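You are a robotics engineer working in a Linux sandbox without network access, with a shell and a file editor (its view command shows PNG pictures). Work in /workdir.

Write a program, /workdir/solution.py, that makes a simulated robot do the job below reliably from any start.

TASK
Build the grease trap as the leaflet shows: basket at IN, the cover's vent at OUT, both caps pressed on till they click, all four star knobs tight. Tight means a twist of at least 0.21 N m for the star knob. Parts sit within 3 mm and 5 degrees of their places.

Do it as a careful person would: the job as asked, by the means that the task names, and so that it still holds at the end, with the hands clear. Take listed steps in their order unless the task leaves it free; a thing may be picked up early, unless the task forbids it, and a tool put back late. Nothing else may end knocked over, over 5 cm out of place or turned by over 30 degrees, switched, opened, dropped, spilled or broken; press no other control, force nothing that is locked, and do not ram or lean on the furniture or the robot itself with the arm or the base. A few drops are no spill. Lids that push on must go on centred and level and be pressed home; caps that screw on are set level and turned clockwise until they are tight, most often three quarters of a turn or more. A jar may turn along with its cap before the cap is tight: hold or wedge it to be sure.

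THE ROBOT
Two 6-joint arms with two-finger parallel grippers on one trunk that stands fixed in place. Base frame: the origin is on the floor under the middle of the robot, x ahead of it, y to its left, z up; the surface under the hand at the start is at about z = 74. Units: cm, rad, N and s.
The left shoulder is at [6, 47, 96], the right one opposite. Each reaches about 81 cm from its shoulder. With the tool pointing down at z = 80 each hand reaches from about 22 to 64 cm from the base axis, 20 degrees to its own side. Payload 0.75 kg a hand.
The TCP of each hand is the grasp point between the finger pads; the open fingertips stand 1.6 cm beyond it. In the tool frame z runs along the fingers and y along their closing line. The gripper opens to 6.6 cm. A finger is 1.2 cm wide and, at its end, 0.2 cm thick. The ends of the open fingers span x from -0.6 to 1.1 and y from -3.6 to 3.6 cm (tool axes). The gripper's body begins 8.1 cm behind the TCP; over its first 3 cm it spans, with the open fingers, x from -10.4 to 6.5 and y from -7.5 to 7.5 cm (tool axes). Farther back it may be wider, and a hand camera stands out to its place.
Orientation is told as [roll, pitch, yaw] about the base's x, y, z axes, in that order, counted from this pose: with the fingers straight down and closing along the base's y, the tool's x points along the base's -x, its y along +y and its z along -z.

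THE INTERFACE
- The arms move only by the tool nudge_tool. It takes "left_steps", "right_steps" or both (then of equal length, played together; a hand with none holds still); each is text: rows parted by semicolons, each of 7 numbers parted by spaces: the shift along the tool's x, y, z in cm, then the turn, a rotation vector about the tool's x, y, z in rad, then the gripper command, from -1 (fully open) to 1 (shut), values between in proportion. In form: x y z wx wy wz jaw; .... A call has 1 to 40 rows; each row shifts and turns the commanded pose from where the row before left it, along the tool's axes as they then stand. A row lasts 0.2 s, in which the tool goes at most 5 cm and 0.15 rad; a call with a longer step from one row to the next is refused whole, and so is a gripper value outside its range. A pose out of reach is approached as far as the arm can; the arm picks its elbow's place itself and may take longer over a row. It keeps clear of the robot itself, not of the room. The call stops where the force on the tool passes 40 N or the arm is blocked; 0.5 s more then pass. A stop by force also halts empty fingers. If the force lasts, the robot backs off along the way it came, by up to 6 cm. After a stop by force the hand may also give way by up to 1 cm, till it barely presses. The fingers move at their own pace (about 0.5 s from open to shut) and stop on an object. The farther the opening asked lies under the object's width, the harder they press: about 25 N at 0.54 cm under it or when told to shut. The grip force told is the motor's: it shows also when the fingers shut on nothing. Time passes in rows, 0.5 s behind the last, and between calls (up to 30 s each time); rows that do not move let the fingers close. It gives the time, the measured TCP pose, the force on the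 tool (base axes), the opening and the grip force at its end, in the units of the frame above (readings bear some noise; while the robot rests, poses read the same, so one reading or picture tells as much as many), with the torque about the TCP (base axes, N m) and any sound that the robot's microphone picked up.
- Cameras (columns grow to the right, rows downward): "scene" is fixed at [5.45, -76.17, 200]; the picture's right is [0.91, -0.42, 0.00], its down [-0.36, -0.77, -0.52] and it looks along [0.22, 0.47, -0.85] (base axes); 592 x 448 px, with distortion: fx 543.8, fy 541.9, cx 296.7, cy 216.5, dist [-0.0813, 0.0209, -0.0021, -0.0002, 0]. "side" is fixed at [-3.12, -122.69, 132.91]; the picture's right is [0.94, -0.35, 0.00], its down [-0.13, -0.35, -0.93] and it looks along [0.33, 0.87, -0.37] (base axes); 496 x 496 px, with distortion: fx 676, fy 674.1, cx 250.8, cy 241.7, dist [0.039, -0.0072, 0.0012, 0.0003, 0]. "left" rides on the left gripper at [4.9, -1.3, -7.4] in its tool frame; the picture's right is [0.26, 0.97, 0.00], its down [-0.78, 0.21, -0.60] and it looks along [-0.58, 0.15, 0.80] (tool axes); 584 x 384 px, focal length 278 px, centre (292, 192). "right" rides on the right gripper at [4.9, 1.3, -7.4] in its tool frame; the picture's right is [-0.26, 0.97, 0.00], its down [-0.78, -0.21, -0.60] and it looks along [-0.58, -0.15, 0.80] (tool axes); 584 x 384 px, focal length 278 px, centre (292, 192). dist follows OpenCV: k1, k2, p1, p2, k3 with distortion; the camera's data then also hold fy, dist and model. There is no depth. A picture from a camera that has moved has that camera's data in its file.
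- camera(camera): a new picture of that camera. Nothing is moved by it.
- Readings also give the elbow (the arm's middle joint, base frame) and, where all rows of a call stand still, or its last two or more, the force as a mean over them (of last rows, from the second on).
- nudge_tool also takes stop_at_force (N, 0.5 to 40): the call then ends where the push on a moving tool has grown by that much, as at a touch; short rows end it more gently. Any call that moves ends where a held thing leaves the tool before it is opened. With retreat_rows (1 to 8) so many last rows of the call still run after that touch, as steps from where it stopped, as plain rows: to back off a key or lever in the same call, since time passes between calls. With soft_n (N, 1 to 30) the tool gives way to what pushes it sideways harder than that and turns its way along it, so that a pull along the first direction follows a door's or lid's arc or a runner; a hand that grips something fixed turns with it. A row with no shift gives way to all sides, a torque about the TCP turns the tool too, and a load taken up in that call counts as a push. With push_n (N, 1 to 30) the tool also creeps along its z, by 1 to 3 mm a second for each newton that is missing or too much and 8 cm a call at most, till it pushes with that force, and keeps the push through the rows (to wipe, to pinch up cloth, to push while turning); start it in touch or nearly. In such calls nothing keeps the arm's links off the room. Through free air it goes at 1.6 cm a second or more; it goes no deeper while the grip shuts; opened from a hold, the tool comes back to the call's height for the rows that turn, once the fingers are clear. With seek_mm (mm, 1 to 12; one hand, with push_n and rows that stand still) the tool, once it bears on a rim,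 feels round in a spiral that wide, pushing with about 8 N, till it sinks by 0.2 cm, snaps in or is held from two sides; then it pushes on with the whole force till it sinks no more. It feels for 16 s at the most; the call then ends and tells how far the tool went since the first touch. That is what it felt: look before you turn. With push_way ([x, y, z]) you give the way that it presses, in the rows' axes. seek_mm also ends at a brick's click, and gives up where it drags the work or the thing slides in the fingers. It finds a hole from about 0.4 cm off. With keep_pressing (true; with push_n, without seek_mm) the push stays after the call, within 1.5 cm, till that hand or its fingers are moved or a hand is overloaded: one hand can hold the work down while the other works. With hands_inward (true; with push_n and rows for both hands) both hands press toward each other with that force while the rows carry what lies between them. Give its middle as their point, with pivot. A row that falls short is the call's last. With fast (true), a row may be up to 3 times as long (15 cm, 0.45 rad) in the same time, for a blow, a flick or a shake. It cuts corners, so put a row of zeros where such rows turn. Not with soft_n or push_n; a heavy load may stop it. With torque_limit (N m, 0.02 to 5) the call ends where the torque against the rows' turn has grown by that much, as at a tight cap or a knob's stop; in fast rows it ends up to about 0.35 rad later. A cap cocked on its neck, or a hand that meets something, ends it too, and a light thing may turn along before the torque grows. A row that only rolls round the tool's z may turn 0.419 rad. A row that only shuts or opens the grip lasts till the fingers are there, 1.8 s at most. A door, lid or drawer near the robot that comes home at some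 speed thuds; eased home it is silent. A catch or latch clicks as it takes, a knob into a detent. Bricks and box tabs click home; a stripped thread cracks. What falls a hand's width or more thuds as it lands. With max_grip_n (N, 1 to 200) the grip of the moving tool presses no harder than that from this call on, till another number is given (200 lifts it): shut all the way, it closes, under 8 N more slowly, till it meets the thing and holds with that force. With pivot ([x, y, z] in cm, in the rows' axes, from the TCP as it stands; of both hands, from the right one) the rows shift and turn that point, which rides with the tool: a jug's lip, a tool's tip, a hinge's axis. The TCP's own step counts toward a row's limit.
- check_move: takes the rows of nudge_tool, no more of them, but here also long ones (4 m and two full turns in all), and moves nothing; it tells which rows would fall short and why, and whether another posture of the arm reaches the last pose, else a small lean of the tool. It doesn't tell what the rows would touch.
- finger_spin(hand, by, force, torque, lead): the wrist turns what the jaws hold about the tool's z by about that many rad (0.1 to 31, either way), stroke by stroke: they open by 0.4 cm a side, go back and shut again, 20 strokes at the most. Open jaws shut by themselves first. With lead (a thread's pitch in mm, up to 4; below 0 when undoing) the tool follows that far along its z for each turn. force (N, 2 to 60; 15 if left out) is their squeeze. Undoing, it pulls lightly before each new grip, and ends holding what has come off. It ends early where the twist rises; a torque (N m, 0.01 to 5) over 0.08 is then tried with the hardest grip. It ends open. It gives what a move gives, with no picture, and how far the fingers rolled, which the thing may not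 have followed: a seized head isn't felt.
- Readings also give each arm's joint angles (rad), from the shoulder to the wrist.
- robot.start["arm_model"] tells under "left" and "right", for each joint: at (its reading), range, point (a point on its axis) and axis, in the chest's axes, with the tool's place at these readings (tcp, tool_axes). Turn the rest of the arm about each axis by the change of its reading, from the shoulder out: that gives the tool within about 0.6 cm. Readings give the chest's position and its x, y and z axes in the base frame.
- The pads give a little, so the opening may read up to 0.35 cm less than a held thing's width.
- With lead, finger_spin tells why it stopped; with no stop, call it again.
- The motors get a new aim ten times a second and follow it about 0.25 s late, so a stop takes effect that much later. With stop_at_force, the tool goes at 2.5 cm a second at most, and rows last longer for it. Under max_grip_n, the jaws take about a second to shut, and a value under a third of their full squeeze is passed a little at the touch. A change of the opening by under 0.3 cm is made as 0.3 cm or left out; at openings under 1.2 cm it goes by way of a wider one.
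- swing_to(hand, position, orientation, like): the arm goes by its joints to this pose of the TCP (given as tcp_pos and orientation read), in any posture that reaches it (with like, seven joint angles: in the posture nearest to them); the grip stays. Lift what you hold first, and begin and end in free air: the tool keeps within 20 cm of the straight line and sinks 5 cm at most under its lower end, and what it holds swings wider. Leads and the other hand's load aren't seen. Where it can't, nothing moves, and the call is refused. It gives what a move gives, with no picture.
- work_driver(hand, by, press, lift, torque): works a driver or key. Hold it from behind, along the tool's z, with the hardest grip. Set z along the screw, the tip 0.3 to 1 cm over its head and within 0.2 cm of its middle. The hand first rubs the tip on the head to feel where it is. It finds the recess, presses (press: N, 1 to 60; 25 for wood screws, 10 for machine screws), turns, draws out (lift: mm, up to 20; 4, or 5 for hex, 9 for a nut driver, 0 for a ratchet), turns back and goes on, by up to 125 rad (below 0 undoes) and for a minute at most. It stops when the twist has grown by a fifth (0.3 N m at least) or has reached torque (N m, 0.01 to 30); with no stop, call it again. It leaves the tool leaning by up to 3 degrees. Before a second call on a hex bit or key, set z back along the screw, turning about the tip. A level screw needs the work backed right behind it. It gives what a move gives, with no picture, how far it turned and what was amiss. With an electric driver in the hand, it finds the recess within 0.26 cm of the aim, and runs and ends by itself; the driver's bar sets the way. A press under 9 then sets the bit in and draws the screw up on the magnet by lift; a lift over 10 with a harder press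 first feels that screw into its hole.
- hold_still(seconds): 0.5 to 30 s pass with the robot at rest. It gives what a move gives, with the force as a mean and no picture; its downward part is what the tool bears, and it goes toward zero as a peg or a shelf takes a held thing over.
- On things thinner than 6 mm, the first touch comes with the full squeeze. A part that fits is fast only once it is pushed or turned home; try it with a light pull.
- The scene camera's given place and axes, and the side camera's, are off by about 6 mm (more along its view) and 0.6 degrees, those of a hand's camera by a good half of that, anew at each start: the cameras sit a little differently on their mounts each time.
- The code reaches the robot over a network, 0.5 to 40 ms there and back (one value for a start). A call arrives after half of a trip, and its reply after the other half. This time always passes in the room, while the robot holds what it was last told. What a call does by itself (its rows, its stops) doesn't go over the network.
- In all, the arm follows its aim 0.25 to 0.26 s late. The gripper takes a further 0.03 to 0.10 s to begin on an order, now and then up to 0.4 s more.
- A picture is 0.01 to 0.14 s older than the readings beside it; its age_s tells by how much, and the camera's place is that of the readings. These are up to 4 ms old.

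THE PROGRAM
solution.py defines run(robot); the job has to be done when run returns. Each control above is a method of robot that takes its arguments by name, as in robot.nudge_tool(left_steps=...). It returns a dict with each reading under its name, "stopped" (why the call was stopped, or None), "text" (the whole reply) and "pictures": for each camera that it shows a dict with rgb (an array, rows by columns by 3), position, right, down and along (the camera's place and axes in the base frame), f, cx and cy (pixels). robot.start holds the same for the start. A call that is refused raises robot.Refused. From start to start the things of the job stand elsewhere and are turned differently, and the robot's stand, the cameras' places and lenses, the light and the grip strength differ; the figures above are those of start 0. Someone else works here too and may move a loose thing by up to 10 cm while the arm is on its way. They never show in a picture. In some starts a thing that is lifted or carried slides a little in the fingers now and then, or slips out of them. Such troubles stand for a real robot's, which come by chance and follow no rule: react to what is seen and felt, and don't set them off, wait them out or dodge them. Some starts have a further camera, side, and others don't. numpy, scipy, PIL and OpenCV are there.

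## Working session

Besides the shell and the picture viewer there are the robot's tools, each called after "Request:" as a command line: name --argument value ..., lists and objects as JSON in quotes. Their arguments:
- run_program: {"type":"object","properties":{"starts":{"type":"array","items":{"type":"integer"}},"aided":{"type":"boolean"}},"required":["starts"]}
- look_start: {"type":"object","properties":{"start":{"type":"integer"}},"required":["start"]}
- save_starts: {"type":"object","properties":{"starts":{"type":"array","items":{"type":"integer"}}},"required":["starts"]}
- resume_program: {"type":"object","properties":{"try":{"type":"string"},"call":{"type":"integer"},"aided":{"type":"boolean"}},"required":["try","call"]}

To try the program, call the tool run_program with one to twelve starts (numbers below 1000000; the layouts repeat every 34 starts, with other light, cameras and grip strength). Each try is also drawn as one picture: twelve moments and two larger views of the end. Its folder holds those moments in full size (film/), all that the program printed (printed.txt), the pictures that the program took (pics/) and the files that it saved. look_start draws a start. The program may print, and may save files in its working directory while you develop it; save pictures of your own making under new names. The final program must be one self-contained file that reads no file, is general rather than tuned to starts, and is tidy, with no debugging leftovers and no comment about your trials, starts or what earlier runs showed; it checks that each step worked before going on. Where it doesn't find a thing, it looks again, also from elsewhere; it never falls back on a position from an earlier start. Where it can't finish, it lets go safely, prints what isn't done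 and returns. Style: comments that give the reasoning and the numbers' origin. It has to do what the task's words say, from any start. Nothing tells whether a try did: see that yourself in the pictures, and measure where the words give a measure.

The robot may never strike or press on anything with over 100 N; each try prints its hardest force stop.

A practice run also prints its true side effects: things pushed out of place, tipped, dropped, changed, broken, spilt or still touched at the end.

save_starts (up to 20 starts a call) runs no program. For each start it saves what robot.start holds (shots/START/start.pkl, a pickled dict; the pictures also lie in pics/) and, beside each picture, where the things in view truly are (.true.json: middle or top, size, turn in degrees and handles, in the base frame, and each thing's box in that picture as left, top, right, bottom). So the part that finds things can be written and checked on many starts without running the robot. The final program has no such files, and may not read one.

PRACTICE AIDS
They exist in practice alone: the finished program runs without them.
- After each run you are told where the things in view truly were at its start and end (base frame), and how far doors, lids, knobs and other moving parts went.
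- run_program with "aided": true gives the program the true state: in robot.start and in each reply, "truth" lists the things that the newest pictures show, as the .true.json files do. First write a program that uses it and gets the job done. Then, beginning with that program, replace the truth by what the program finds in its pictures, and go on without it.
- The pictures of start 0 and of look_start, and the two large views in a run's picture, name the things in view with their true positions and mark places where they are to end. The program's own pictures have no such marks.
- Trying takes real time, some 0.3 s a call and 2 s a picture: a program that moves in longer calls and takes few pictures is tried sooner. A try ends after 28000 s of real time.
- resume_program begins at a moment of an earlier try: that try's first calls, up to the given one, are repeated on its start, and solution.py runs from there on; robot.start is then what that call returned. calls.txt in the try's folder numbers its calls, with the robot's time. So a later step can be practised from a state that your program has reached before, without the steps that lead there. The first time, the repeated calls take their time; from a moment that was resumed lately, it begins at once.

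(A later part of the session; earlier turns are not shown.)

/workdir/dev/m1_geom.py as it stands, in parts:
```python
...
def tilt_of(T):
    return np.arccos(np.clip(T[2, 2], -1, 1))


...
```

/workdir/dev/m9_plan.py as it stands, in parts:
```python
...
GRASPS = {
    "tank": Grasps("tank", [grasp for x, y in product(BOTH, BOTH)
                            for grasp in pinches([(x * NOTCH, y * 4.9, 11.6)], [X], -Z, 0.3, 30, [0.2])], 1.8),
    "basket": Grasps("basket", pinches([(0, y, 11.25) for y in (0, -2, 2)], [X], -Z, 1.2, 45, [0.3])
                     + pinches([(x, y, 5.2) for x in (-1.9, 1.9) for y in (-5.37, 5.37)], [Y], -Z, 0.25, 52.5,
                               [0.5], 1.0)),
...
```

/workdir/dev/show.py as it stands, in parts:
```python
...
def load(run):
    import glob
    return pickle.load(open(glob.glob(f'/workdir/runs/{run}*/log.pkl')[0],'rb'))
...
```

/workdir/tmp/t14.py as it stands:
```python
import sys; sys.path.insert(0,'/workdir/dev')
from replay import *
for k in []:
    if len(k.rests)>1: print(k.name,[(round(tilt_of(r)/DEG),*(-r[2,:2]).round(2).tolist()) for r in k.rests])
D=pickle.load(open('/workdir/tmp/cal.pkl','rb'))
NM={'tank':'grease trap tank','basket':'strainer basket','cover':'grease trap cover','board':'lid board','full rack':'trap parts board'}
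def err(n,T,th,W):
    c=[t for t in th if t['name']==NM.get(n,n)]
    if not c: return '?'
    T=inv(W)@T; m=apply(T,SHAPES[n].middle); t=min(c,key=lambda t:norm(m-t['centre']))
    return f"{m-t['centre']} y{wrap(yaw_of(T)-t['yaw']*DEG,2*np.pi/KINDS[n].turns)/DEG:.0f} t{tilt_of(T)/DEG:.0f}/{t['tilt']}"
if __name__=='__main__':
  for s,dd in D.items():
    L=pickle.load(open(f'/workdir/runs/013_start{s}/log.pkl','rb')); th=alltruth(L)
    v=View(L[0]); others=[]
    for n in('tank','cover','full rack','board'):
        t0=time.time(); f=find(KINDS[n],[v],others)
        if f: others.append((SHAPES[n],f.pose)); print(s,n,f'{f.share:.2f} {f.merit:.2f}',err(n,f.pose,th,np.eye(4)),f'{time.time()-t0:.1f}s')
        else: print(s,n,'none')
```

```bash
cd /workdir; cat dev/m9_plan.py dev/lab.py dev/replay.py dev/show.py; cat solution.py
```

```text
from m8_world import *
# ======================================================================================
# Planning: which grasp serves both where a part lies and where it has to go, and where the tank should stand.
# ======================================================================================
BACK = 4.5                                      # the hand comes in and leaves along its fingers, from this far


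def pinches(points, closings, along, width, most, beyond=(0.0,), cost=0.0):
    """Grasps that close on a point along one of these axes. The fingers point `along`, leaned by up to `most`
    degrees round the closing axis, and the point lies so many cm beyond the TCP. The first of each is best."""
    grasps = []
    for point, closing, lean, depth, s in product(points, closings, np.arange(-most, most + 1, 7.5), beyond, BOTH):
        z = rot(closing * lean * DEG) @ along
        grasps.append((frame(np.c_[np.cross(s * closing, z), s * closing, z], point - depth * z), width,
                       cost + 0.06 * norm(np.subtract(point, points[0])) + 0.6 * abs(depth - beyond[0])))
    return grasps


def round_z(count, start=0.0):
    return [rot(Z * (start + k * np.pi / count)) @ X for k in range(count)]


class Grasps:
    """Tool poses in a part's frame, with the width that the fingers meet and what speaks against each."""

    def __init__(self, name, grasps, spare=1.5):
        poses, widths, costs = (np.array(column) for column in zip(*grasps))
        openings = np.minimum(widths + spare, OPEN)
        balls = np.array([placed(hand_balls(opening), pose) for opening, pose in zip(openings, poses)])
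        gaps = -SHAPES[name].depth(balls[..., :3].reshape(-1, 3)).reshape(len(poses), -1) - balls[..., 3]
        free = gaps.min(1) > 0.2                # the open hand has to fit round the part itself
        self.poses, self.widths, self.costs, self.openings, self.balls = (
            a[free] for a in (poses, widths, costs, openings, balls))


def plate_grasps(name, bar):
    """By the top edge; one that lies flat, across a bar at its side."""
    return Grasps(name, pinches([(0, y, 11.3) for y in (0, -2, 2, -4, 4)], [X], -Z, 0.4, 45, [0.2]), 1.4)


GRASPS = {
    "tank": Grasps("tank", [grasp for x, y in product(BOTH, BOTH)
                            for grasp in pinches([(x * NOTCH, y * 4.9, 11.6)], [X], -Z, 0.3, 30, [0.2])], 1.8),
    "basket": Grasps("basket", pinches([(0, y, 11.25) for y in (0, -2, 2)], [X], -Z, 1.2, 45, [0.3])
                     + pinches([(x, y, 5.2) for x in (-1.9, 1.9) for y in (-5.37, 5.37)], [Y], -Z, 0.25, 52.5,
                               [0.5], 1.0)),
    "weir plate": plate_grasps("weir plate", 8.7),
    "scum plate": plate_grasps("scum plate", 1.7),
    "inlet pipe": Grasps("inlet pipe", pinches([(0, y, 5.5) for y in (0, -1, 1)], [X], -Z, 1.1, 45, [0.7, 1.0])
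                         + pinches([(x, 0, 2.6) for x in (-1.8, 1.8)], [Y], -Z, 3.2, 180, [0.3, 0.9], 0.6)),
    "outlet tee": Grasps("outlet tee",
                         pinches([(RISER, 0, z) for z in (2.6, 3.6, 1.0)], [Y], -Z, 3.2, 180, [0.2, 0.8])
                         + pinches([(0, y, 5.5) for y in (0, -1.6, 1.6)], [X], -Z, 1.1, 90, [0.7])
                         + pinches([(RISER, 0, z) for z in (-1.0, -3.0)], round_z(8), -Z, 3.2, 180, [0.5], 0.3)),
    "rodding cap": Grasps("rodding cap", pinches([(0, 0, 1.55)], round_z(6), -Z, 3.66, 45, [0.9, 1.15])),
    "vent cap": Grasps("vent cap", pinches([(0, 0, 0.95)], round_z(6), -Z, 2.84, 45, [0.9, 1.1, 1.3])),
    "star knob": Grasps("star knob", pinches([(0, 0, 1.1)], round_z(3, np.pi / 6), -Z, 2.75, 45, [0.8, 1.0, 1.2])),
    "cover": Grasps("cover", pinches([(0.1, 0, 3.5)], [Y], -Z, 1.36, 45, [0.0])
                    + pinches([(VENT, 0, 1.4)], round_z(6), -Z, 2.04, 37.5, [1.15], 9.0)),
}


class Planner(World):
    def grasp_costs(self, arm, thing, poses, rise, chosen=None):
        """For a thing at each of these poses, the cost of each grasp as far as the arm's reach decides:
        it has to come in along the fingers and to rise this far. Infinite where it cannot."""
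        grasps = GRASPS[thing.name]
        tools = poses[:, None] @ grasps.poses[slice(None) if chosen is None else chosen]
        lean = np.arccos(np.clip(-tools[..., 2, 2], -1, 1))
        costs = np.full(lean.shape, np.inf)
        steep = lean < 58 * DEG
        tools = tools[steep]
        margin = np.min([arm.margin(T) for T in (tools, tools @ shift(-BACK * Z), shift(rise * Z) @ tools)], 0)
        costs[steep] = np.where(margin > 0.02, 0.9 * lean[steep] ** 2 + 2.5 * np.maximum(0.3 - margin, 0)
                                + 0.04 * np.abs(arm.joints(tools)[:, 5]), np.inf)
        return costs

    def crowding(self, thing, pose, chosen, others):
        """What it costs that the open hand comes near to other things in these grasps; infinite if it meets one."""
        grasps = GRASPS[thing.name]
        balls = placed(grasps.balls[chosen].reshape(-1, 4), pose).reshape(len(chosen), -1, 4)
        back = np.pad(-(pose @ grasps.poses[chosen])[:, None, :3, 2], ((0, 0), (0, 0), (0, 1)))
        gaps = self.gaps(np.concatenate([balls + cm * back for cm in (0, 1.5, BACK)], 1), others)
        return np.where(gaps.min(1) > 0.08, 12 * (np.maximum(1 - gaps, 0) ** 2).mean(1), np.inf)

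    def usable(self, arm, thing, poses, rise, chosen=None):
        """The whole cost of each grasp for the thing at each of these poses."""
        costs, others = self.grasp_costs(arm, thing, poses, rise, chosen), self.others(thing)
        index = np.arange(costs.shape[1]) if chosen is None else np.asarray(chosen)
        for pose, row in zip(poses, costs):
            reached = np.flatnonzero(np.isfinite(row))
            if len(reached):
                row[reached] += self.crowding(thing, pose, index[reached], others)
        return costs

    def rise_for(self, thing):
        """How far a thing has to be lifted to come free."""
        heights = np.arange(1.5, 15, 1.0)
        gaps = self.gaps(placed(thing.kind.balls, np.array([shift(h * Z) @ thing.pose for h in heights])),
                         self.others(thing)).min(1)
        return heights[np.argmax(gaps > min(0.9, gaps.max() - 0.01))]

    def plan(self, thing, goals, rise, arms):
        """The next move toward one of the goals: (arm, grasp, pose to put it at, whether that is a goal).
        Where no grasp serves at both ends, the part is first set down so that it can be taken anew."""
        own = GRASPS[thing.name].costs
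        takes = {arm: self.usable(arm, thing, thing.pose[None], self.rise_for(thing))[0] + own for arm in self.arms}
        puts = {arm: self.usable(arm, thing, goals, rise) for arm in arms}
        best = (np.inf,)
        for arm in arms:
            costs = takes[arm] + 1.5 * puts[arm]
            goal, grasp = np.unravel_index(np.argmin(costs), costs.shape)
            best = min(best, (costs[goal, grasp], arm, grasp, goals[goal], True), key=lambda plan: plan[0])
        if best[0] > 2.6:
            best = min(best, self.plan_stop(thing, takes, {arm: 1.5 * puts[arm].min(0) + own for arm in arms}),
                       key=lambda plan: plan[0])
        if best[0] > 8:
            raise Setback(f"no grasp reaches the {thing.name} and its place")
        return best[1:]

    def resting_places(self, thing):
        """Poses in which a thing would lie steadily, wholly on the table, on one board or on the cover."""
        kind, others = thing.kind, self.others(thing)
        rests = [rest for rest in kind.rests if abs(tilt_of(rest) - 58 * DEG) < 0.04 or abs(rest[2, 1]) > 0.9
                 ] if thing.name == "outlet tee" else [np.eye(4)]
        turned = np.array([turn(Z * yaw) @ rest for rest in rests
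                           for yaw in np.arange(0, 2 * np.pi / kind.turns - 0.01, np.pi / 6)])
        pitch = 3.0 if kind.shape.radius > 3 else 2.0
        poses = []
        for support in [None, *self.named("rack", "board"), *(c for c in self.named("cover") if c.seat is not None)]:
            if support:
                top = support.shape.solids[0].corners.max(0)
                cells = np.mgrid[-top[0]:top[0]:pitch, -top[1]:top[1]:pitch, top[2]:top[2] + 1]
                spots = apply(support.pose, cells.reshape(3, -1).T)
            else:
                spots = np.mgrid[25:62:pitch, -24:24:pitch, TABLE:TABLE + 1].reshape(3, -1).T
            for spot in spots:
                at = shift(spot) @ turned
                points = placed(kind.balls, at)[..., :3]
                feet = np.where(points[..., 2:] < spot[2] + 0.4, points, spot)
                inside = ((top[:2] - np.abs(apply(inv(support.pose), feet)[..., :2])).min(-1) if support
                          else self.on_table(feet))
                poses += list(at[inside.min(1) > 1.0])
        poses = np.array(poses)
        lifted = placed(kind.balls, shift(2.5 * Z) @ poses)
        lifted[..., 2] = np.maximum(lifted[..., 2] - 2.5, poses[:, 2:3, 3] * 0 + lifted[..., 2].min(1, keepdims=True) - 1)
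        return poses[self.gaps(lifted, others).min(1) > 1.3]

    def on_table(self, points):
        """How far points lie inside the part of the table that is known for sure: between the boards."""
        corners = np.vstack([apply(board.pose, board.shape.solids[0].corners) for board in self.named("rack", "board")])
        sides = ConvexHull(corners[:, :2]).equations
        return -(points[..., :2] @ sides[:, :2].T + sides[:, 2]).max(-1)

    def plan_stop(self, thing, takes, puts):
        """The best place to set a thing down between a grasp that takes it and one that builds it in."""
        places, best = self.resting_places(thing), (np.inf,)
        for first, second in product(takes, puts):
            pairs = [(arm, costs, np.argsort(costs)[:min(60, np.isfinite(costs).sum())])
                     for arm, costs in ((first, takes[first]), (second, puts[second]))]
            if not len(places) or not all(len(chosen) for _, _, chosen in pairs):
                continue
            hopes = sum((self.grasp_costs(arm, thing, places, 3.0, chosen) + costs[chosen]).min(1)
                        for arm, costs, chosen in pairs) + 0.01 * np.linalg.norm(places[:, :3, 3] - thing.middle, axis=1)
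            for k in np.argsort(hopes)[:40]:
                if hopes[k] + 1.0 < best[0]:
                    down, up = (self.usable(arm, thing, places[[k]], 3.0, chosen)[0] + costs[chosen]
                                for arm, costs, chosen in pairs)
                    best = min(best, (down.min() + up.min() + 1.0, first, pairs[0][2][np.argmin(down)], places[k], False),
                               key=lambda plan: plan[0])
        return best
import sys,pickle
from m5_arm import *
np.set_printoptions(precision=2,suppress=True,linewidth=200)
OFF16=dict(right=np.array([-1.56,-0.22,0.46,4.84,-0.31,-3.28])*DEG,left=np.array([0.82,-0.25,0.85,-1.1,-2.12,-3.77])*DEG)
LOG=[]
def tpose(t,name):
    return flat(t['centre'][0],t['centre'][1],t['foot_top_z'][0],t['yaw']*DEG)
def truth(robot,name,cam='scene'):
    p=robot.camera(camera=cam)
    th=p['truth']; th=th['things'] if isinstance(th,dict) else th
    return [t for t in th if name in t['name']]
def down(p,yaw):
    return frame(rot(Z*yaw)@DOWN,p)
def jgo(a,T,pace=4.5):
    q=a.joints(T); a.follow(np.linspace(a.q,q,12)[1:],pace=pace)
def pic(robot,a,tag):
    c=a if isinstance(a,str) else a.name
    p=robot.camera(camera=c); d=dict(p['pictures'][c]); d.update(cam=c,tag=tag,truth=p.get('truth'))
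    if not isinstance(a,str): d['r']={k:v for k,v in a.reply.items() if k not in('pictures','text')}
    LOG.append(d); pickle.dump(LOG,open('log.pkl','wb'))
from show import *
from m7_find import *
from lab import tpose
import time
class Fake:
    def __init__(s,start): s.start=pickle.load(open(f'/workdir/shots/{start}/start.pkl','rb')); s.next=None
    def camera(s,camera): return {'pictures':{camera:s.next}}
def view_of(rb,arms,d):
    if d['cam']=='scene': return View(d)
    a=[a for a in arms if a.name==d['cam']][0]; rb.next=d; a.opening=d['r'][a.name+'_opening']; return a.picture()
def alltruth(L):
    o={}
    for d in L:
        th=d['truth']; th=th['things'] if isinstance(th,dict) else th
        for t in th: o[(t['name'],tuple(t['centre']))]=t
    return list(o.values())
from m4_vision import *
import pickle
np.set_printoptions(precision=2,suppress=True,linewidth=160)
def load(run):
    import glob
    return pickle.load(open(glob.glob(f'/workdir/runs/{run}*/log.pkl')[0],'rb'))
def overlay(v,things,sc=2,crop=None,gamma=0.7,tag='',col=None):
    im=(255*(v.rgb[:,:,::-1]/255)**gamma).astype(np.uint8).copy()
    e=cv2.morphologyEx(v.free.astype(np.uint8),cv2.MORPH_GRADIENT,np.ones((2,2)))>0
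    im[e]=(255,0,255)
    im=cv2.resize(im,None,fx=sc,fy=sc,interpolation=cv2.INTER_CUBIC)
    cols=[(0,0,255),(0,255,0),(255,0,255),(0,255,255),(255,255,0),(0,128,255)]
    for k,(sh,T) in enumerate(things):
        _,P,t=v.visible_edges(sh,T,[o for j,o in enumerate(things) if j!=k])
        a=(v.project(P-t*0.08*sh.pitch)+.5)*sc-.5; b=(v.project(P+t*0.08*sh.pitch)+.5)*sc-.5
        for p,q in zip(a,b): cv2.line(im,tuple((p*16).astype(int)),tuple((q*16).astype(int)),col or cols[k%6],1,cv2.LINE_AA,4)
    if crop: im=im[int(crop[1]*sc):int(crop[3]*sc),int(crop[0]*sc):int(crop[2]*sc)].copy()
    cv2.putText(im,str(tag),(3,14),0,0.5,(0,255,255),1)
    return im
def sheet(ims,c,name='/workdir/tmp/a.png'):
    H=max(i.shape[0] for i in ims); W=max(i.shape[1] for i in ims)
    o=np.zeros((H*((len(ims)+c-1)//c),W*c,3),np.uint8)
    for k,i in enumerate(ims): o[k//c*H:k//c*H+i.shape[0],k%c*W:k%c*W+i.shape[1]]=i
    cv2.imwrite(name,o)
import sys; sys.path.insert(0,'/workdir/dev')
from lab import *
PARK=np.array([-0.9,-0.35,2.0,0,1.3,0])
def run(robot):
    sys.stdout=open('out.txt','w',buffering=1)
    A={h:Arm(robot,h) for h in('left','right')}
    def go(a,q): print(a.name,q,a.follow(np.linspace(a.q,q,12)[1:],pace=4.5),a.q-q)
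    for a in A.values(): go(a,PARK)
    pic(robot,'scene','s')
    th=LOG[-1]['truth']; th=th['things'] if isinstance(th,dict) else th
    c=np.array([t for t in th if 'tank' in t['name']][0]['centre'])
    for h,a in A.items():
        s=a.side; used=[]
        for spot,dist,far in [(c,38,1)]*5+[(np.array([x,-s*y,75]),42,0) for x,y in((40,24),(62,30),(60,50),(38,50))]:
            P=a.viewpoints(spot,dist); B=placed(hand_balls(6.6),P); ok=((B[...,2]-B[...,3]).min(1)>96)&(B[...,0].max(1)<70)
            P=P[ok]; Q=a.joints(P); lean=np.arccos(-unit(spot-(P@a.mount)[:,:3,3])[:,2])
            ok=(np.abs(Q[:,3])<1.3)&(np.abs(Q[:,5])<2.2)
            P,Q,lean=P[ok],Q[ok],lean[ok]
            if far and used: k=np.argmax(np.min([np.linalg.norm((Q-u)*[2,2,2,1,1.5,.7],axis=1) for u in used],0)-lean)
            else: k=np.argmin(2*lean+np.abs(Q[:,3])+0.3*np.abs(Q[:,5]))
            used.append(Q[k]); go(a,Q[k]); pic(robot,a,'tank' if far else 'side')
        go(a,PARK)
```

View /workdir/start0/pics/000_scene.png

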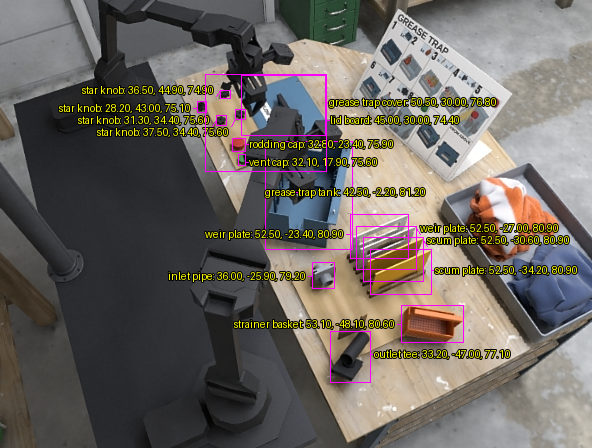

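```bash
cd /workdir; export OMP_NUM_THREADS=1 OPENBLAS_NUM_THREADS=1; cat shots/0/pics/000_scene.true.json | head -c 2500; echo; python3 -c "
import pickle
T=pickle.load(open('tmp/T.pkl','rb'))
print(type(T), list(T)[:3] if isinstance(T,dict) else len(T))
k=list(T)[0] if isinstance(T,dict) else 0
print(T[k])
" | head -c 1500; cat tmp/t16.py; cat tmp/lg.py
```

```text
{"time_s": 0.0, "things": [{"name": "grease trap tank", "centre": [42.5, -2.2, 81.2], "size": [26.0, 19.8, 14.4], "yaw": -126.0, "tilt": 0, "foot_top_z": [74.0, 88.4], "box": [265, 141, 352, 249]}, {"name": "strainer basket", "centre": [53.1, -48.1, 80.6], "size": [5.8, 11.0, 11.8], "yaw": -124.0, "tilt": 8, "foot_top_z": [74.0, 87.2], "box": [401, 305, 463, 342]}, {"name": "weir plate", "centre": [52.5, -23.4, 80.9], "size": [0.4, 15.1, 12.2], "yaw": -90.0, "tilt": 0, "foot_top_z": [74.8, 87.0], "box": [350, 214, 408, 258]}, {"name": "scum plate", "centre": [52.5, -30.6, 80.9], "size": [0.4, 15.1, 12.2], "yaw": -90.0, "tilt": 0, "foot_top_z": [74.8, 87.0], "box": [363, 237, 423, 281]}, {"name": "weir plate", "centre": [52.5, -27.0, 80.9], "size": [0.4, 15.1, 12.2], "yaw": -90.0, "tilt": 0, "foot_top_z": [74.8, 87.0], "box": [356, 226, 416, 269]}, {"name": "scum plate", "centre": [52.5, -34.2, 80.9], "size": [0.4, 15.1, 12.2], "yaw": -90.0, "tilt": 0, "foot_top_z": [74.8, 87.0], "box": [370, 249, 431, 294]}, {"name": "inlet pipe", "centre": [36.0, -25.9, 79.2], "size": [5.2, 5.2, 6.4], "yaw": -90.0, "tilt": 0, "foot_top_z": [76.0, 82.4], "box": [312, 262, 334, 288]}, {"name": "outlet tee", "centre": [33.2, -47.0, 77.1], "size": [7.5, 5.2, 11.2], "yaw": -124.0, "tilt": 61, "foot_top_z": [70.7, 83.6], "box": [330, 331, 370, 382]}, {"name": "grease trap cover", "centre": [50.5, 30.0, 76.8], "size": [26.0, 19.8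, 4.1], "yaw": -90.0, "tilt": 0, "foot_top_z": [74.8, 78.9], "box": [241, 75, 325, 135]}, {"name": "rodding cap", "centre": [32.8, 23.4, 75.9], "size": [3.7, 3.7, 2.3], "yaw": -33.0, "tilt": 0, "foot_top_z": [74.8, 77.1], "box": [232, 138, 245, 151]}, {"name": "star knob", "centre": [36.5, 44.9, 74.9], "size": [3.0, 2.8, 1.6], "yaw": 75.0, "tilt": 12, "foot_top_z": [73.8, 76.1], "box": [220, 90, 230, 98]}, {"name": "star knob", "centre": [28.2, 43.0, 75.1], "size": [3.0, 2.8, 1.6], "yaw": 156.0, "tilt": 41, "foot_top_z": [73.3, 77.0], "box": [197, 101, 206, 112]}, {"name": "star knob", "centre": [37.5, 34.4, 75.6], "size": [3.0, 2.8, 1.6], "yaw": 180.0, "tilt": 0, "foot_top_z": [74.8, 76.4], "box": [235, 109, 245, 119]}, {"name": "star knob", "centre": [31.3, 34.4, 75.6], "size": [3.0, 2.8, 1.6], "yaw": 180.0, "tilt": 0, "foot_top_z": [74.8, 76.4], "box": [216, 115, 226, 125]}, {"name": "vent cap", "centre": [32.1, 17.9, 75.6], "size": [2.9, 2.9, 1.6], "yaw": 170.0, "tilt": 0, "foot_top_z": [74.8, 76.4], "box": [238, 154, 245, 165]}, {"name": "lid board"
<class 'dict'> [0, 1, 2]
[{'name': 'grease trap tank', 'centre': [42.5, -2.2, 81.2], 'size': [26.0, 19.8, 14.4], 'yaw': -126.0, 'tilt': 0, 'foot_top_z': [74.0, 88.4], 'box': [0, 0, 292, 247]}, {'name': 'strainer basket', 'centre': [53.1, -48.1, 80.6], 'size': [5.8, 11.0, 11.8], 'yaw': -124.0, 'tilt': 8, 'foot_top_z': [74.0, 87.2]}, {'name': 'weir plate', 'centre': [52.5, -23.4, 80.9], 'size': [0.4, 15.1, 12.2], 'yaw': -90.0, 'tilt': 0, 'foot_top_z': [74.8, 87.0]}, {'name': 'scum plate', 'centre': [52.5, -30.6, 80.9], 'size': [0.4, 15.1, 12.2], 'yaw': -90.0, 'tilt': 0, 'foot_top_z': [74.8, 87.0]}, {'name': 'weir plate', 'centre': [52.5, -27.0, 80.9], 'size': [0.4, 15.1, 12.2], 'yaw': -90.0, 'tilt': 0, 'foot_top_z': [74.8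, 87.0]}, {'name': 'scum plate', 'centre': [52.5, -34.2, 80.9], 'size': [0.4, 15.1, 12.2], 'yaw': -90.0, 'tilt': 0, 'foot_top_z': [74.8, 87.0]}, {'name': 'inlet pipe', 'centre': [36.0, -25.9, 79.2], 'size': [5.2, 5.2, 6.4], 'yaw': -90.0, 'tilt': 0, 'foot_top_z': [76.0, 82.4]}, {'name': 'outlet tee', 'centre': [33.2, -47.0, 77.1], 'size': [7.5, 5.2, 11.2], 'yaw': -124.0, 'tilt': 61, 'foot_top_z': [70.7, 83.6]}, {'name': 'grease trap cover', 'centre': [50.5, 30.0, 76.8], 'size': [26.0, 19.8, 4.1], 'yaw': -90.0, 'tilt': 0, 'foot_top_z': [74.8, 78.9], 'box': [280, 114, 479, 244]}, {'name': 'rodding cap', 'centre': [32.8, 23.4, 75.9], 'size': [3.7, 3.7, 2.3], 'yaw': -33.0, 'tilt': 0, 'foot_top_z': [74.8, 77.1], 'box': [369, 52, 404, 87]}, {'name': 'star knob', 'centimport sys; sys.path.insert(0,'/workdir/tmp')
from t14 import *
for s,dd in D.items():
    if len(sys.argv)>1 and str(s) not in sys.argv: continue
    L=pickle.load(open(f'/workdir/runs/013_start{s}/log.pkl','rb')); th=alltruth(L); rb=Fake(s); arms=[Arm(rb,h) for h in('left','right')]
    for a,c in zip(arms,dd['cal']): a.offsets,a.mount=c; a.calibrated=True
    W=dd['poses'][0]@inv(dd['things'][0][1]); W[2,3]-=0.1
    V=[view_of(rb,arms,d) for d in L]; others=[(SHAPES[t[0]],T) for t,T in zip(dd['things'],dd['poses'])]
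    t=[t for t in th if t['name']=='inlet pipe'][0]; others.append((SHAPES['inlet pipe'],W@tpose(t,'')))
    for names,ks in((['basket','outlet tee'],range(15,19)),(['rodding cap','vent cap']+['star knob']*5,range(6,10))):
        for n in names:
            t0=time.time(); F=[(find(KINDS[n],[V[k]],others),k) for k in ks]; F=[f for f in F if f[0]]
            if not F: print(s,n,'none'); continue
            f,k=max(F,key=lambda f:f[0].merit); others.append((SHAPES[n],f.pose))
            print(s,n,k,len(F),f'{f.share:.2f} {f.merit:.2f}',err(n,f.pose,th,W),f'{time.time()-t0:.1f}s')
import sys,cv2,numpy as np,pickle
# usage: lg.py run scale cols idx...
L=pickle.load(open(sys.argv[1]+'/log.pkl','rb'))
if len(sys.argv)==2:
    print([(i,d['cam'][0],d['tag']) for i,d in enumerate(L)]); sys.exit()
sc=float(sys.argv[2]); c=int(sys.argv[3]); ims=[]
for f in sys.argv[4:]:
    crop=None
    if ':' in f: f,crop=f.split(':'); crop=[int(v) for v in crop.split(',')]
    im=L[int(f)]['rgb'][:,:,::-1]
    if crop: im=im[crop[1]:crop[3],crop[0]:crop[2]]
    im=(255*(im/255.)**0.7).astype(np.uint8)
    im=cv2.resize(im,None,fx=sc,fy=sc,interpolation=cv2.INTER_CUBIC if sc>1 else cv2.INTER_AREA)
    cv2.putText(im,f,(3,14),0,0.5,(0,255,255),1); ims.append(im)
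H=max(i.shape[0] for i in ims); W=max(i.shape[1] for i in ims)
o=np.zeros((H*((len(ims)+c-1)//c),W*c,3),np.uint8)
for k,i in enumerate(ims): o[k//c*H:k//c*H+i.shape[0],k%c*W:k%c*W+i.shape[1]]=i
cv2.imwrite('/workdir/tmp/a.png',o)
```

```bash
cd /workdir; export OMP_NUM_THREADS=1 OPENBLAS_NUM_THREADS=1; rm -f tmp/a.png; python3 tmp/lg.py runs/013_start0 1 2 0 1 6 7 15 16; python3 -c "
import pickle
T=pickle.load(open('tmp/T.pkl','rb'))
for s in range(34):
    d={}
    for t in T[s]: d.setdefault(t['name'],[]).append(t)
    f=lambda n:' '.join('(%.0f,%.0f y%d t%d)'%(t['centre'][0],t['centre'][1],t['yaw'],t['tilt']) for t in d.get(n,[]))
    print(s,'T',f('grease trap tank'),'B',f('strainer basket'),'tee',f('outlet tee'),'in',f('inlet pipe'),'C',f('grease trap cover'),'r',f('rodding cap'),'g',f('vent cap'))
"
```

```text
0 T (42,-2 y-126 t0) B (53,-48 y-124 t8) tee (33,-47 y-124 t61) in (36,-26 y-90 t0) C (50,30 y-90 t0) r (33,23 y-33 t0) g (32,18 y170 t0)
1 T (50,-3 y-1 t0) B (71,-50 y-91 t0) tee (58,-51 y45 t58) in (46,-26 y-90 t0) C (68,33 y-19 t0) r (42,26 y179 t0) g (44,17 y-127 t0)
2 T (51,-7 y-140 t0) B (61,-56 y88 t0) tee (35,-42 y168 t60) in (42,-30 y-92 t0) C (59,25 y-176 t0) r (37,20 y-179 t0) g (35,14 y160 t0)
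3 T (47,6 y-2 t0) B (54,-41 y166 t0) tee (31,-47 y169 t58) in (34,-20 y-91 t0) C (50,35 y-90 t0) r (32,30 y-180 t0) g (28,25 y-137 t22)
4 T (53,-3 y-105 t0) B (64,-44 y94 t0) tee (33,-55 y-114 t58) in (42,-26 y-90 t0) C (66,28 y92 t0) r (42,25 y2 t0) g (49,16 y-90 t25)
5 T (44,-4 y-95 t0) B (56,-50 y-69 t7) tee (33,-57 y-2 t90) in (37,-26 y-90 t0) C (57,31 y44 t0) r (35,22 y143 t0) g (36,15 y-121 t25)
6 T (55,-7 y106 t0) B (60,-59 y108 t0) tee (45,-42 y-122 t58) in (46,-31 y-90 t0) C (63,29 y89 t0) r (40,20 y-137 t0) g (41,13 y19 t0)
7 T (53,-7 y119 t0) B (58,-50 y-154 t0) tee (48,-51 y-51 t60) in (46,-31 y-90 t0) C (60,25 y-90 t0) r (42,20 y180 t0) g (43,14 y77 t0)
8 T (55,-7 y-72 t0) B (69,-56 y-105 t6) tee (39,-39 y118 t60) in (46,-32 y-88 t0) C (68,25 y-24 t0) r (44,20 y180 t0) g (43,13 y1 t0)
9 T (41,-3 y170 t0) B (59,-45 y-51 t0) tee (28,-45 y100 t58) in (36,-26 y-90 t0) C (50,29 y-92 t0) r (30,24 y-44 t0) g (34,18 y178 t0)
10 T (48,7 y86 t0) B (61,-38 y37 t7) tee (33,-38 y-50 t60) in (36,-16 y-90 t0) C (50,40 y-90 t0) r (32,36 y180 t0) g (37,28 y-92 t0)
11 T (59,-8 y1 t0) B (61,-45 y79 t0) tee (42,-64 y132 t90) in (46,-30 y-94 t0) C (70,24 y-108 t0) r (41,21 y-21 t0) g (47,12 y28 t0)
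12 T (55,-8 y-92 t0) B (62,-57 y-60 t5) tee (48,-50 y126 t5) in (46,-31 y-90 t0) C (60,25 y-90 t0) r (43,20 y68 t0) g (40,10 y8 t22)
13 T (48,-7 y-5 t0) B (60,-48 y162 t0) tee (50,-50 y13 t54) in (36,-30 y-91 t0) C (50,25 y-92 t0) r (34,21 y4 t0) g (34,14 y178 t0)
14 T (46,-2 y-102 t0) B (65,-45 y-107 t0) tee (47,-53 y33 t58) in (41,-25 y-91 t0) C (60,29 y166 t0) r (38,26 y180 t0) g (36,17 y-72 t0)
15 T (49,-4 y165 t0) B (68,-42 y-102 t7) tee (50,-54 y-151 t90) in (41,-26 y-90 t0) C (55,29 y-92 t0) r (34,27 y36 t0) g (40,15 y-129 t32)
16 T (45,5 y-86 t0) B (60,-36 y-142 t0) tee (29,-35 y92 t58) in (36,-16 y-90 t0) C (50,40 y-90 t0) r (32,36 y-180 t0) g (32,28 y179 t0)
17 T (50,-7 y-48 t0) B (60,-57 y89 t0) tee (36,-62 y-89 t58) in (36,-31 y-90 t0) C (56,25 y3 t0) r (35,20 y-112 t0) g (36,14 y168 t0)
18 T (43,3 y113 t0) B (62,-39 y-134 t7) tee (35,-30 y-4 t54) in (36,-21 y-90 t0) C (58,35 y168 t0) r (30,31 y-104 t0) g (34,24 y180 t0)
19 T (50,-4 y-1 t0) B (71,-43 y-169 t0) tee (48,-36 y139 t58) in (45,-28 y-85 t0) C (70,33 y171 t0) r (46,24 y-177 t0) g (46,15 y66 t26)
20 T (52,-4 y25 t0) B (61,-52 y-85 t0) tee (41,-50 y143 t58) in (41,-26 y-90 t0) C (53,31 y-87 t0) r (35,23 y169 t0) g (38,16 y-131 t22)
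21 T (53,-0 y176 t0) B (68,-46 y140 t12) tee (52,-40 y12 t54) in (39,-26 y-89 t0) C (60,30 y-64 t0) r (35,25 y105 t0) g (36,18 y-47 t0)
22 T (48,-8 y25 t0) B (55,-57 y-122 t5) tee (30,-42 y-167 t61) in (36,-31 y-90 t0) C (54,24 y60 t0) r (34,22 y165 t0) g (34,10 y107 t25)
23 T (49,-9 y21 t0) B (57,-52 y-74 t0) tee (52,-62 y-148 t90) in (41,-31 y-90 t0) C (56,25 y-90 t0) r (38,20 y180 t0) g (35,13 y-30 t0)
24 T (42,-8 y169 t0) B (49,-54 y-80 t9) tee (39,-38 y-99 t90) in (36,-31 y-90 t0) C (50,25 y-90 t0) r (30,22 y20 t0) g (30,15 y11 t0)
25 T (48,9 y87 t0) B (51,-39 y-131 t7) tee (35,-24 y132 t54) in (36,-16 y-90 t0) C (50,40 y-90 t0) r (35,35 y42 t0) g (34,29 y180 t0)
26 T (49,-0 y13 t0) B (59,-41 y-153 t0) tee (34,-32 y-119 t1) in (35,-21 y-92 t0) C (52,39 y-88 t0) r (35,30 y-43 t0) g (38,25 y99 t0)
27 T (58,3 y111 t0) B (60,-40 y71 t0) tee (40,-37 y152 t60) in (48,-20 y-94 t0) C (65,36 y1 t0) r (42,30 y180 t0) g (44,24 y180 t0)
28 T (46,-9 y82 t0) B (57,-47 y-139 t0) tee (40,-53 y-41 t60) in (36,-31 y-90 t0) C (50,25 y-90 t0) r (26,19 y91 t93) g (34,14 y-180 t0)
29 T (44,-2 y100 t0) B (57,-48 y-120 t8) tee (33,-56 y-15 t90) in (41,-26 y-90 t0) C (56,30 y-90 t0) r (35,22 y-4 t0) g (40,19 y-180 t0)
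30 T (53,-2 y-27 t0) B (60,-42 y114 t0) tee (41,-33 y90 t54) in (46,-26 y-90 t0) C (60,29 y-90 t0) r (42,25 y-180 t0) g (39,15 y12 t27)
31 T (54,-5 y-86 t0) B (72,-43 y149 t6) tee (45,-55 y-42 t90) in (45,-26 y-89 t0) C (69,28 y107 t0) r (40,25 y76 t0) g (44,19 y180 t0)
32 T (42,-8 y-27 t0) B (49,-48 y-98 t0) tee (36,-51 y-25 t54) in (36,-31 y-90 t0) C (50,25 y-90 t0) r (34,17 y-56 t0) g (35,11 y89 t0)
33 T (43,1 y32 t0) B (50,-42 y127 t0) tee (34,-44 y-113 t60) in (36,-21 y-90 t0) C (50,35 y-90 t0) r (28,30 y-168 t46) g (30,22 y3 t0)
```

View /workdir/tmp/a.png

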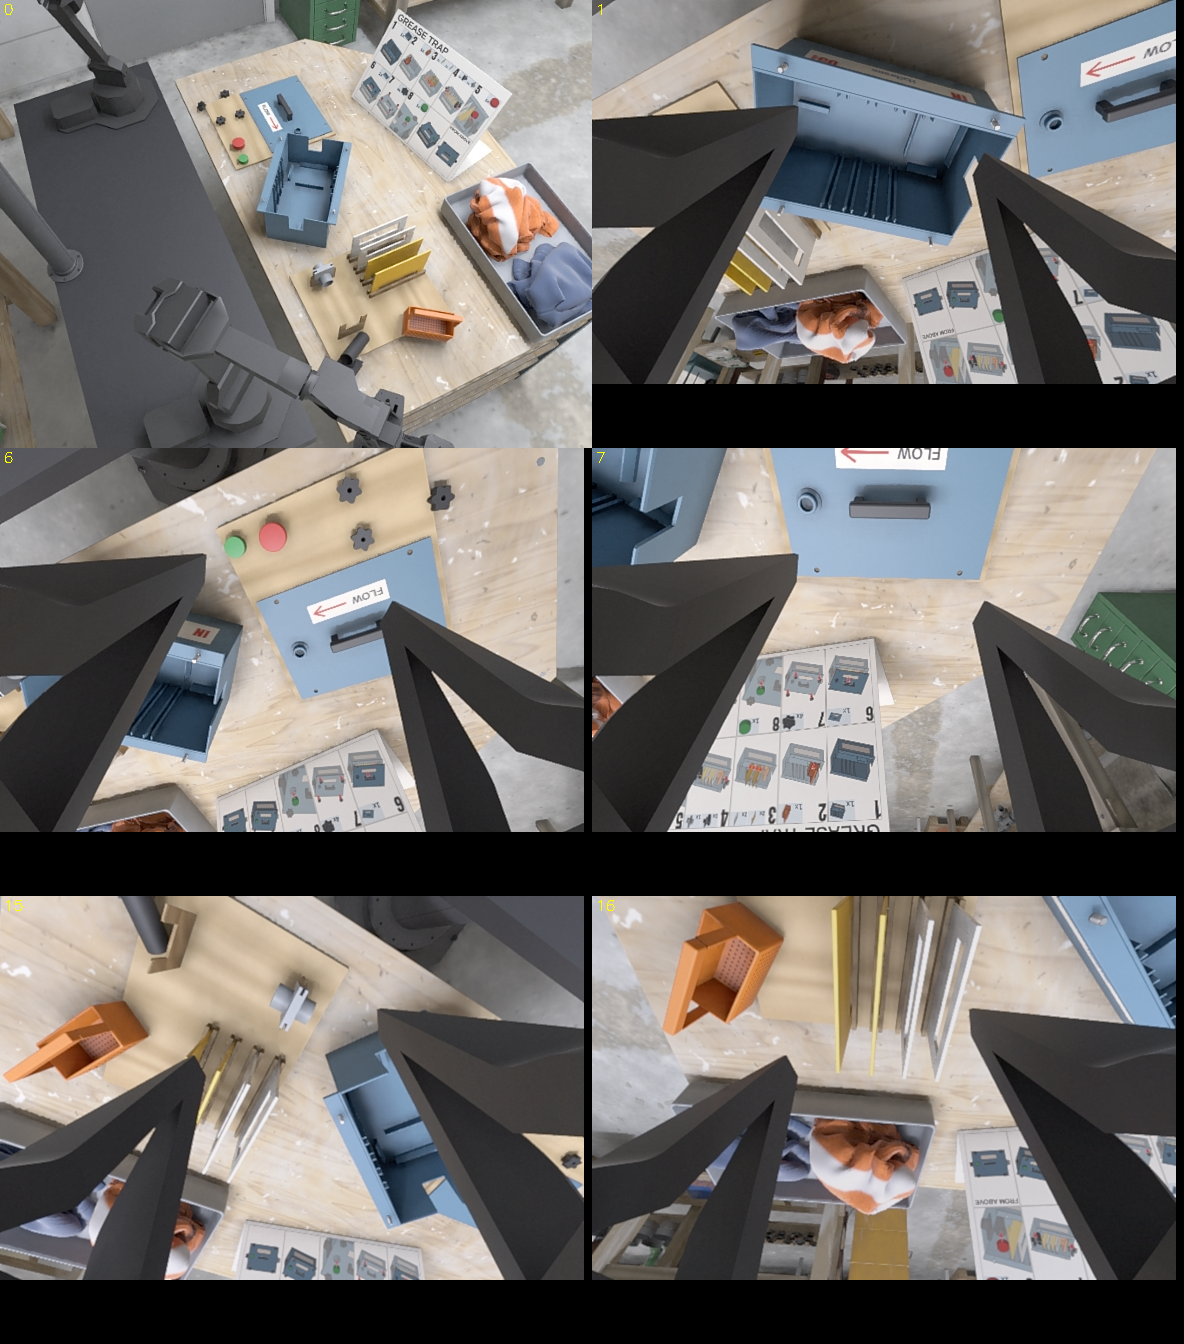

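```bash
cd /workdir; export OMP_NUM_THREADS=1 OPENBLAS_NUM_THREADS=1; head -20 runs/013_start0/calls.txt; cat tmp/t14.py | head -40; python3 -c "
import pickle
T=pickle.load(open('tmp/T.pkl','rb'))
print([ (t['name'],t['centre'],t['size'],t['yaw']) for t in T[8] if t['name'] not in ('star knob',)])
import sys; sys.path.insert(0,'dev')
from m9_plan import *
np.set_printoptions(precision=2,suppress=True,linewidth=160)
for n,g in GRASPS.items(): print(n,len(g.poses),len(KINDS[n].balls),[ (round(tilt_of(r)/DEG),r[2,:3].round(2)) for r in KINDS[n].rests])
"
```

```text
1 4.4 s nudge_tool
2 8.4 s nudge_tool
3 8.4 s camera
4 13.2 s nudge_tool
5 13.2 s camera
6 19.4 s nudge_tool
7 19.4 s camera
8 28.1 s nudge_tool
9 32.7 s nudge_tool
10 32.7 s camera
11 34.5 s nudge_tool
12 34.5 s camera
13 43.0 s nudge_tool
14 44.4 s nudge_tool
15 44.4 s camera
16 48.6 s nudge_tool
17 48.6 s camera
18 50.7 s nudge_tool
19 50.7 s camera
20 53.5 s nudge_tool
import sys; sys.path.insert(0,'/workdir/dev')
from replay import *
for k in []:
    if len(k.rests)>1: print(k.name,[(round(tilt_of(r)/DEG),*(-r[2,:2]).round(2).tolist()) for r in k.rests])
D=pickle.load(open('/workdir/tmp/cal.pkl','rb'))
NM={'tank':'grease trap tank','basket':'strainer basket','cover':'grease trap cover','board':'lid board','full rack':'trap parts board'}
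def err(n,T,th,W):
    c=[t for t in th if t['name']==NM.get(n,n)]
    if not c: return '?'
    T=inv(W)@T; m=apply(T,SHAPES[n].middle); t=min(c,key=lambda t:norm(m-t['centre']))
    return f"{m-t['centre']} y{wrap(yaw_of(T)-t['yaw']*DEG,2*np.pi/KINDS[n].turns)/DEG:.0f} t{tilt_of(T)/DEG:.0f}/{t['tilt']}"
if __name__=='__main__':
  for s,dd in D.items():
    L=pickle.load(open(f'/workdir/runs/013_start{s}/log.pkl','rb')); th=alltruth(L)
    v=View(L[0]); others=[]
    for n in('tank','cover','full rack','board'):
        t0=time.time(); f=find(KINDS[n],[v],others)
        if f: others.append((SHAPES[n],f.pose)); print(s,n,f'{f.share:.2f} {f.merit:.2f}',err(n,f.pose,th,np.eye(4)),f'{time.time()-t0:.1f}s')
        else: print(s,n,'none')
[('grease trap tank', [55.3, -7.4, 81.2], [26.0, 19.8, 14.4], -72.0), ('strainer basket', [69.3, -55.6, 80.3], [5.8, 11.0, 11.8], -105.0), ('weir plate', [62.3, -28.8, 80.9], [0.4, 15.1, 12.2], -88.0), ('scum plate', [62.6, -36.0, 80.9], [0.4, 15.1, 12.2], -88.0), ('weir plate', [62.4, -32.4, 80.9], [0.4, 15.1, 12.2], -88.0), ('scum plate', [62.7, -39.6, 80.9], [0.4, 15.1, 12.2], -88.0), ('inlet pipe', [45.9, -31.9, 79.2], [5.2, 5.2, 6.4], -88.0), ('outlet tee', [39.0, -39.0, 77.1], [7.5, 5.2, 11.2], 118.0), ('grease trap cover', [68.2, 25.3, 76.8], [26.0, 19.8, 4.1], -24.0), ('rodding cap', [43.7, 20.4, 75.9], [3.7, 3.7, 2.3], 180.0), ('vent cap', [43.1, 12.6, 75.6], [2.9, 2.9, 1.6], 1.0), ('lid board', [56.2, 24.8, 74.4], [28.0, 32.0, 0.8], -90.0)]
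tank 48 614 [(0, array([0., 0., 1.]))]
basket 76 120 [(90, array([-1.,  0.,  0.])), (0, array([0., 0., 1.])), (90, array([0., 1., 0.])), (180, array([ 0.,  0., -1.]))]
weir plate 122 140 [(90, array([-1.,  0.,  0.])), (0, array([0., 0., 1.])), (180, array([ 0.,  0., -1.])), (90, array([ 0., -1.,  0.]))]
scum plate 122 100 [(90, array([-1.,  0.,  0.])), (180, array([ 0.,  0., -1.])), (0, array([0., 0., 1.])), (90, array([ 0., -1.,  0.]))]
inlet pipe 214 88 [(90, array([ 0.44, -0.9 ,  0.  ])), (90, array([-0.44, -0.9 ,  0.  ])), (90, array([ 0., -1.,  0.])), (90, array([1., 0., 0.])), (133, array([ 0.73,  0.  , -0.68])), (114, array([ 0.82, -0.4 , -0.4 ])), (114, array([-0.82, -0.4 , -0.4 ])), (26, array([0.44, 0.  , 0.9 ])), (0, array([0., 0., 1.])), (61, array([ 0.72, -0.49,  0.49])), (61, array([-0.72, -0.49,  0.49])), (180, array([ 0.,  0., -1.]))]
outlet tee 1251 112 [(90, array([0.33, 0.94, 0.  ])), (90, array([ 0.33, -0.94,  0.  ])), (90, array([0.97, 0.26, 0.  ])), (90, array([ 0.97, -0.26,  0.  ])), (58, array([-0.71,  0.46,  0.53])), (58, array([-0.71, -0.46,  0.53])), (54, array([-0.79,  0.21,  0.58])), (54, array([-0.79, -0.21,  0.58])), (90, array([-1.,  0.,  0.])), (157, array([ 0.39,  0.  , -0.92])), (125, array([-0.81,  0.15, -0.57])), (125, array([-0.81, -0.15, -0.57])), (0, array([0., 0., 1.]))]
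rodding cap 312 28 [(180, array([ 0.,  0., -1.])), (0, array([0., 0., 1.])), (90, array([-0.71,  0.71,  0.  ])), (54, array([-0.57,  0.57,  0.59]))]
vent cap 468 24 [(0, array([0., 0., 1.])), (180, array([ 0.,  0., -1.])), (90, array([0.26, 0.97, 0.  ]))]
star knob 234 24 [(180, array([ 0.,  0., -1.])), (0, array([0., 0., 1.])), (39, array([-0.45, -0.45,  0.77])), (39, array([-0.16, -0.61,  0.77])), (90, array([-0.87, -0.5 ,  0.  ])), (90, array([-0.5 , -0.87,  0.  ]))]
cover 117 170 [(0, array([0., 0., 1.]))]
```

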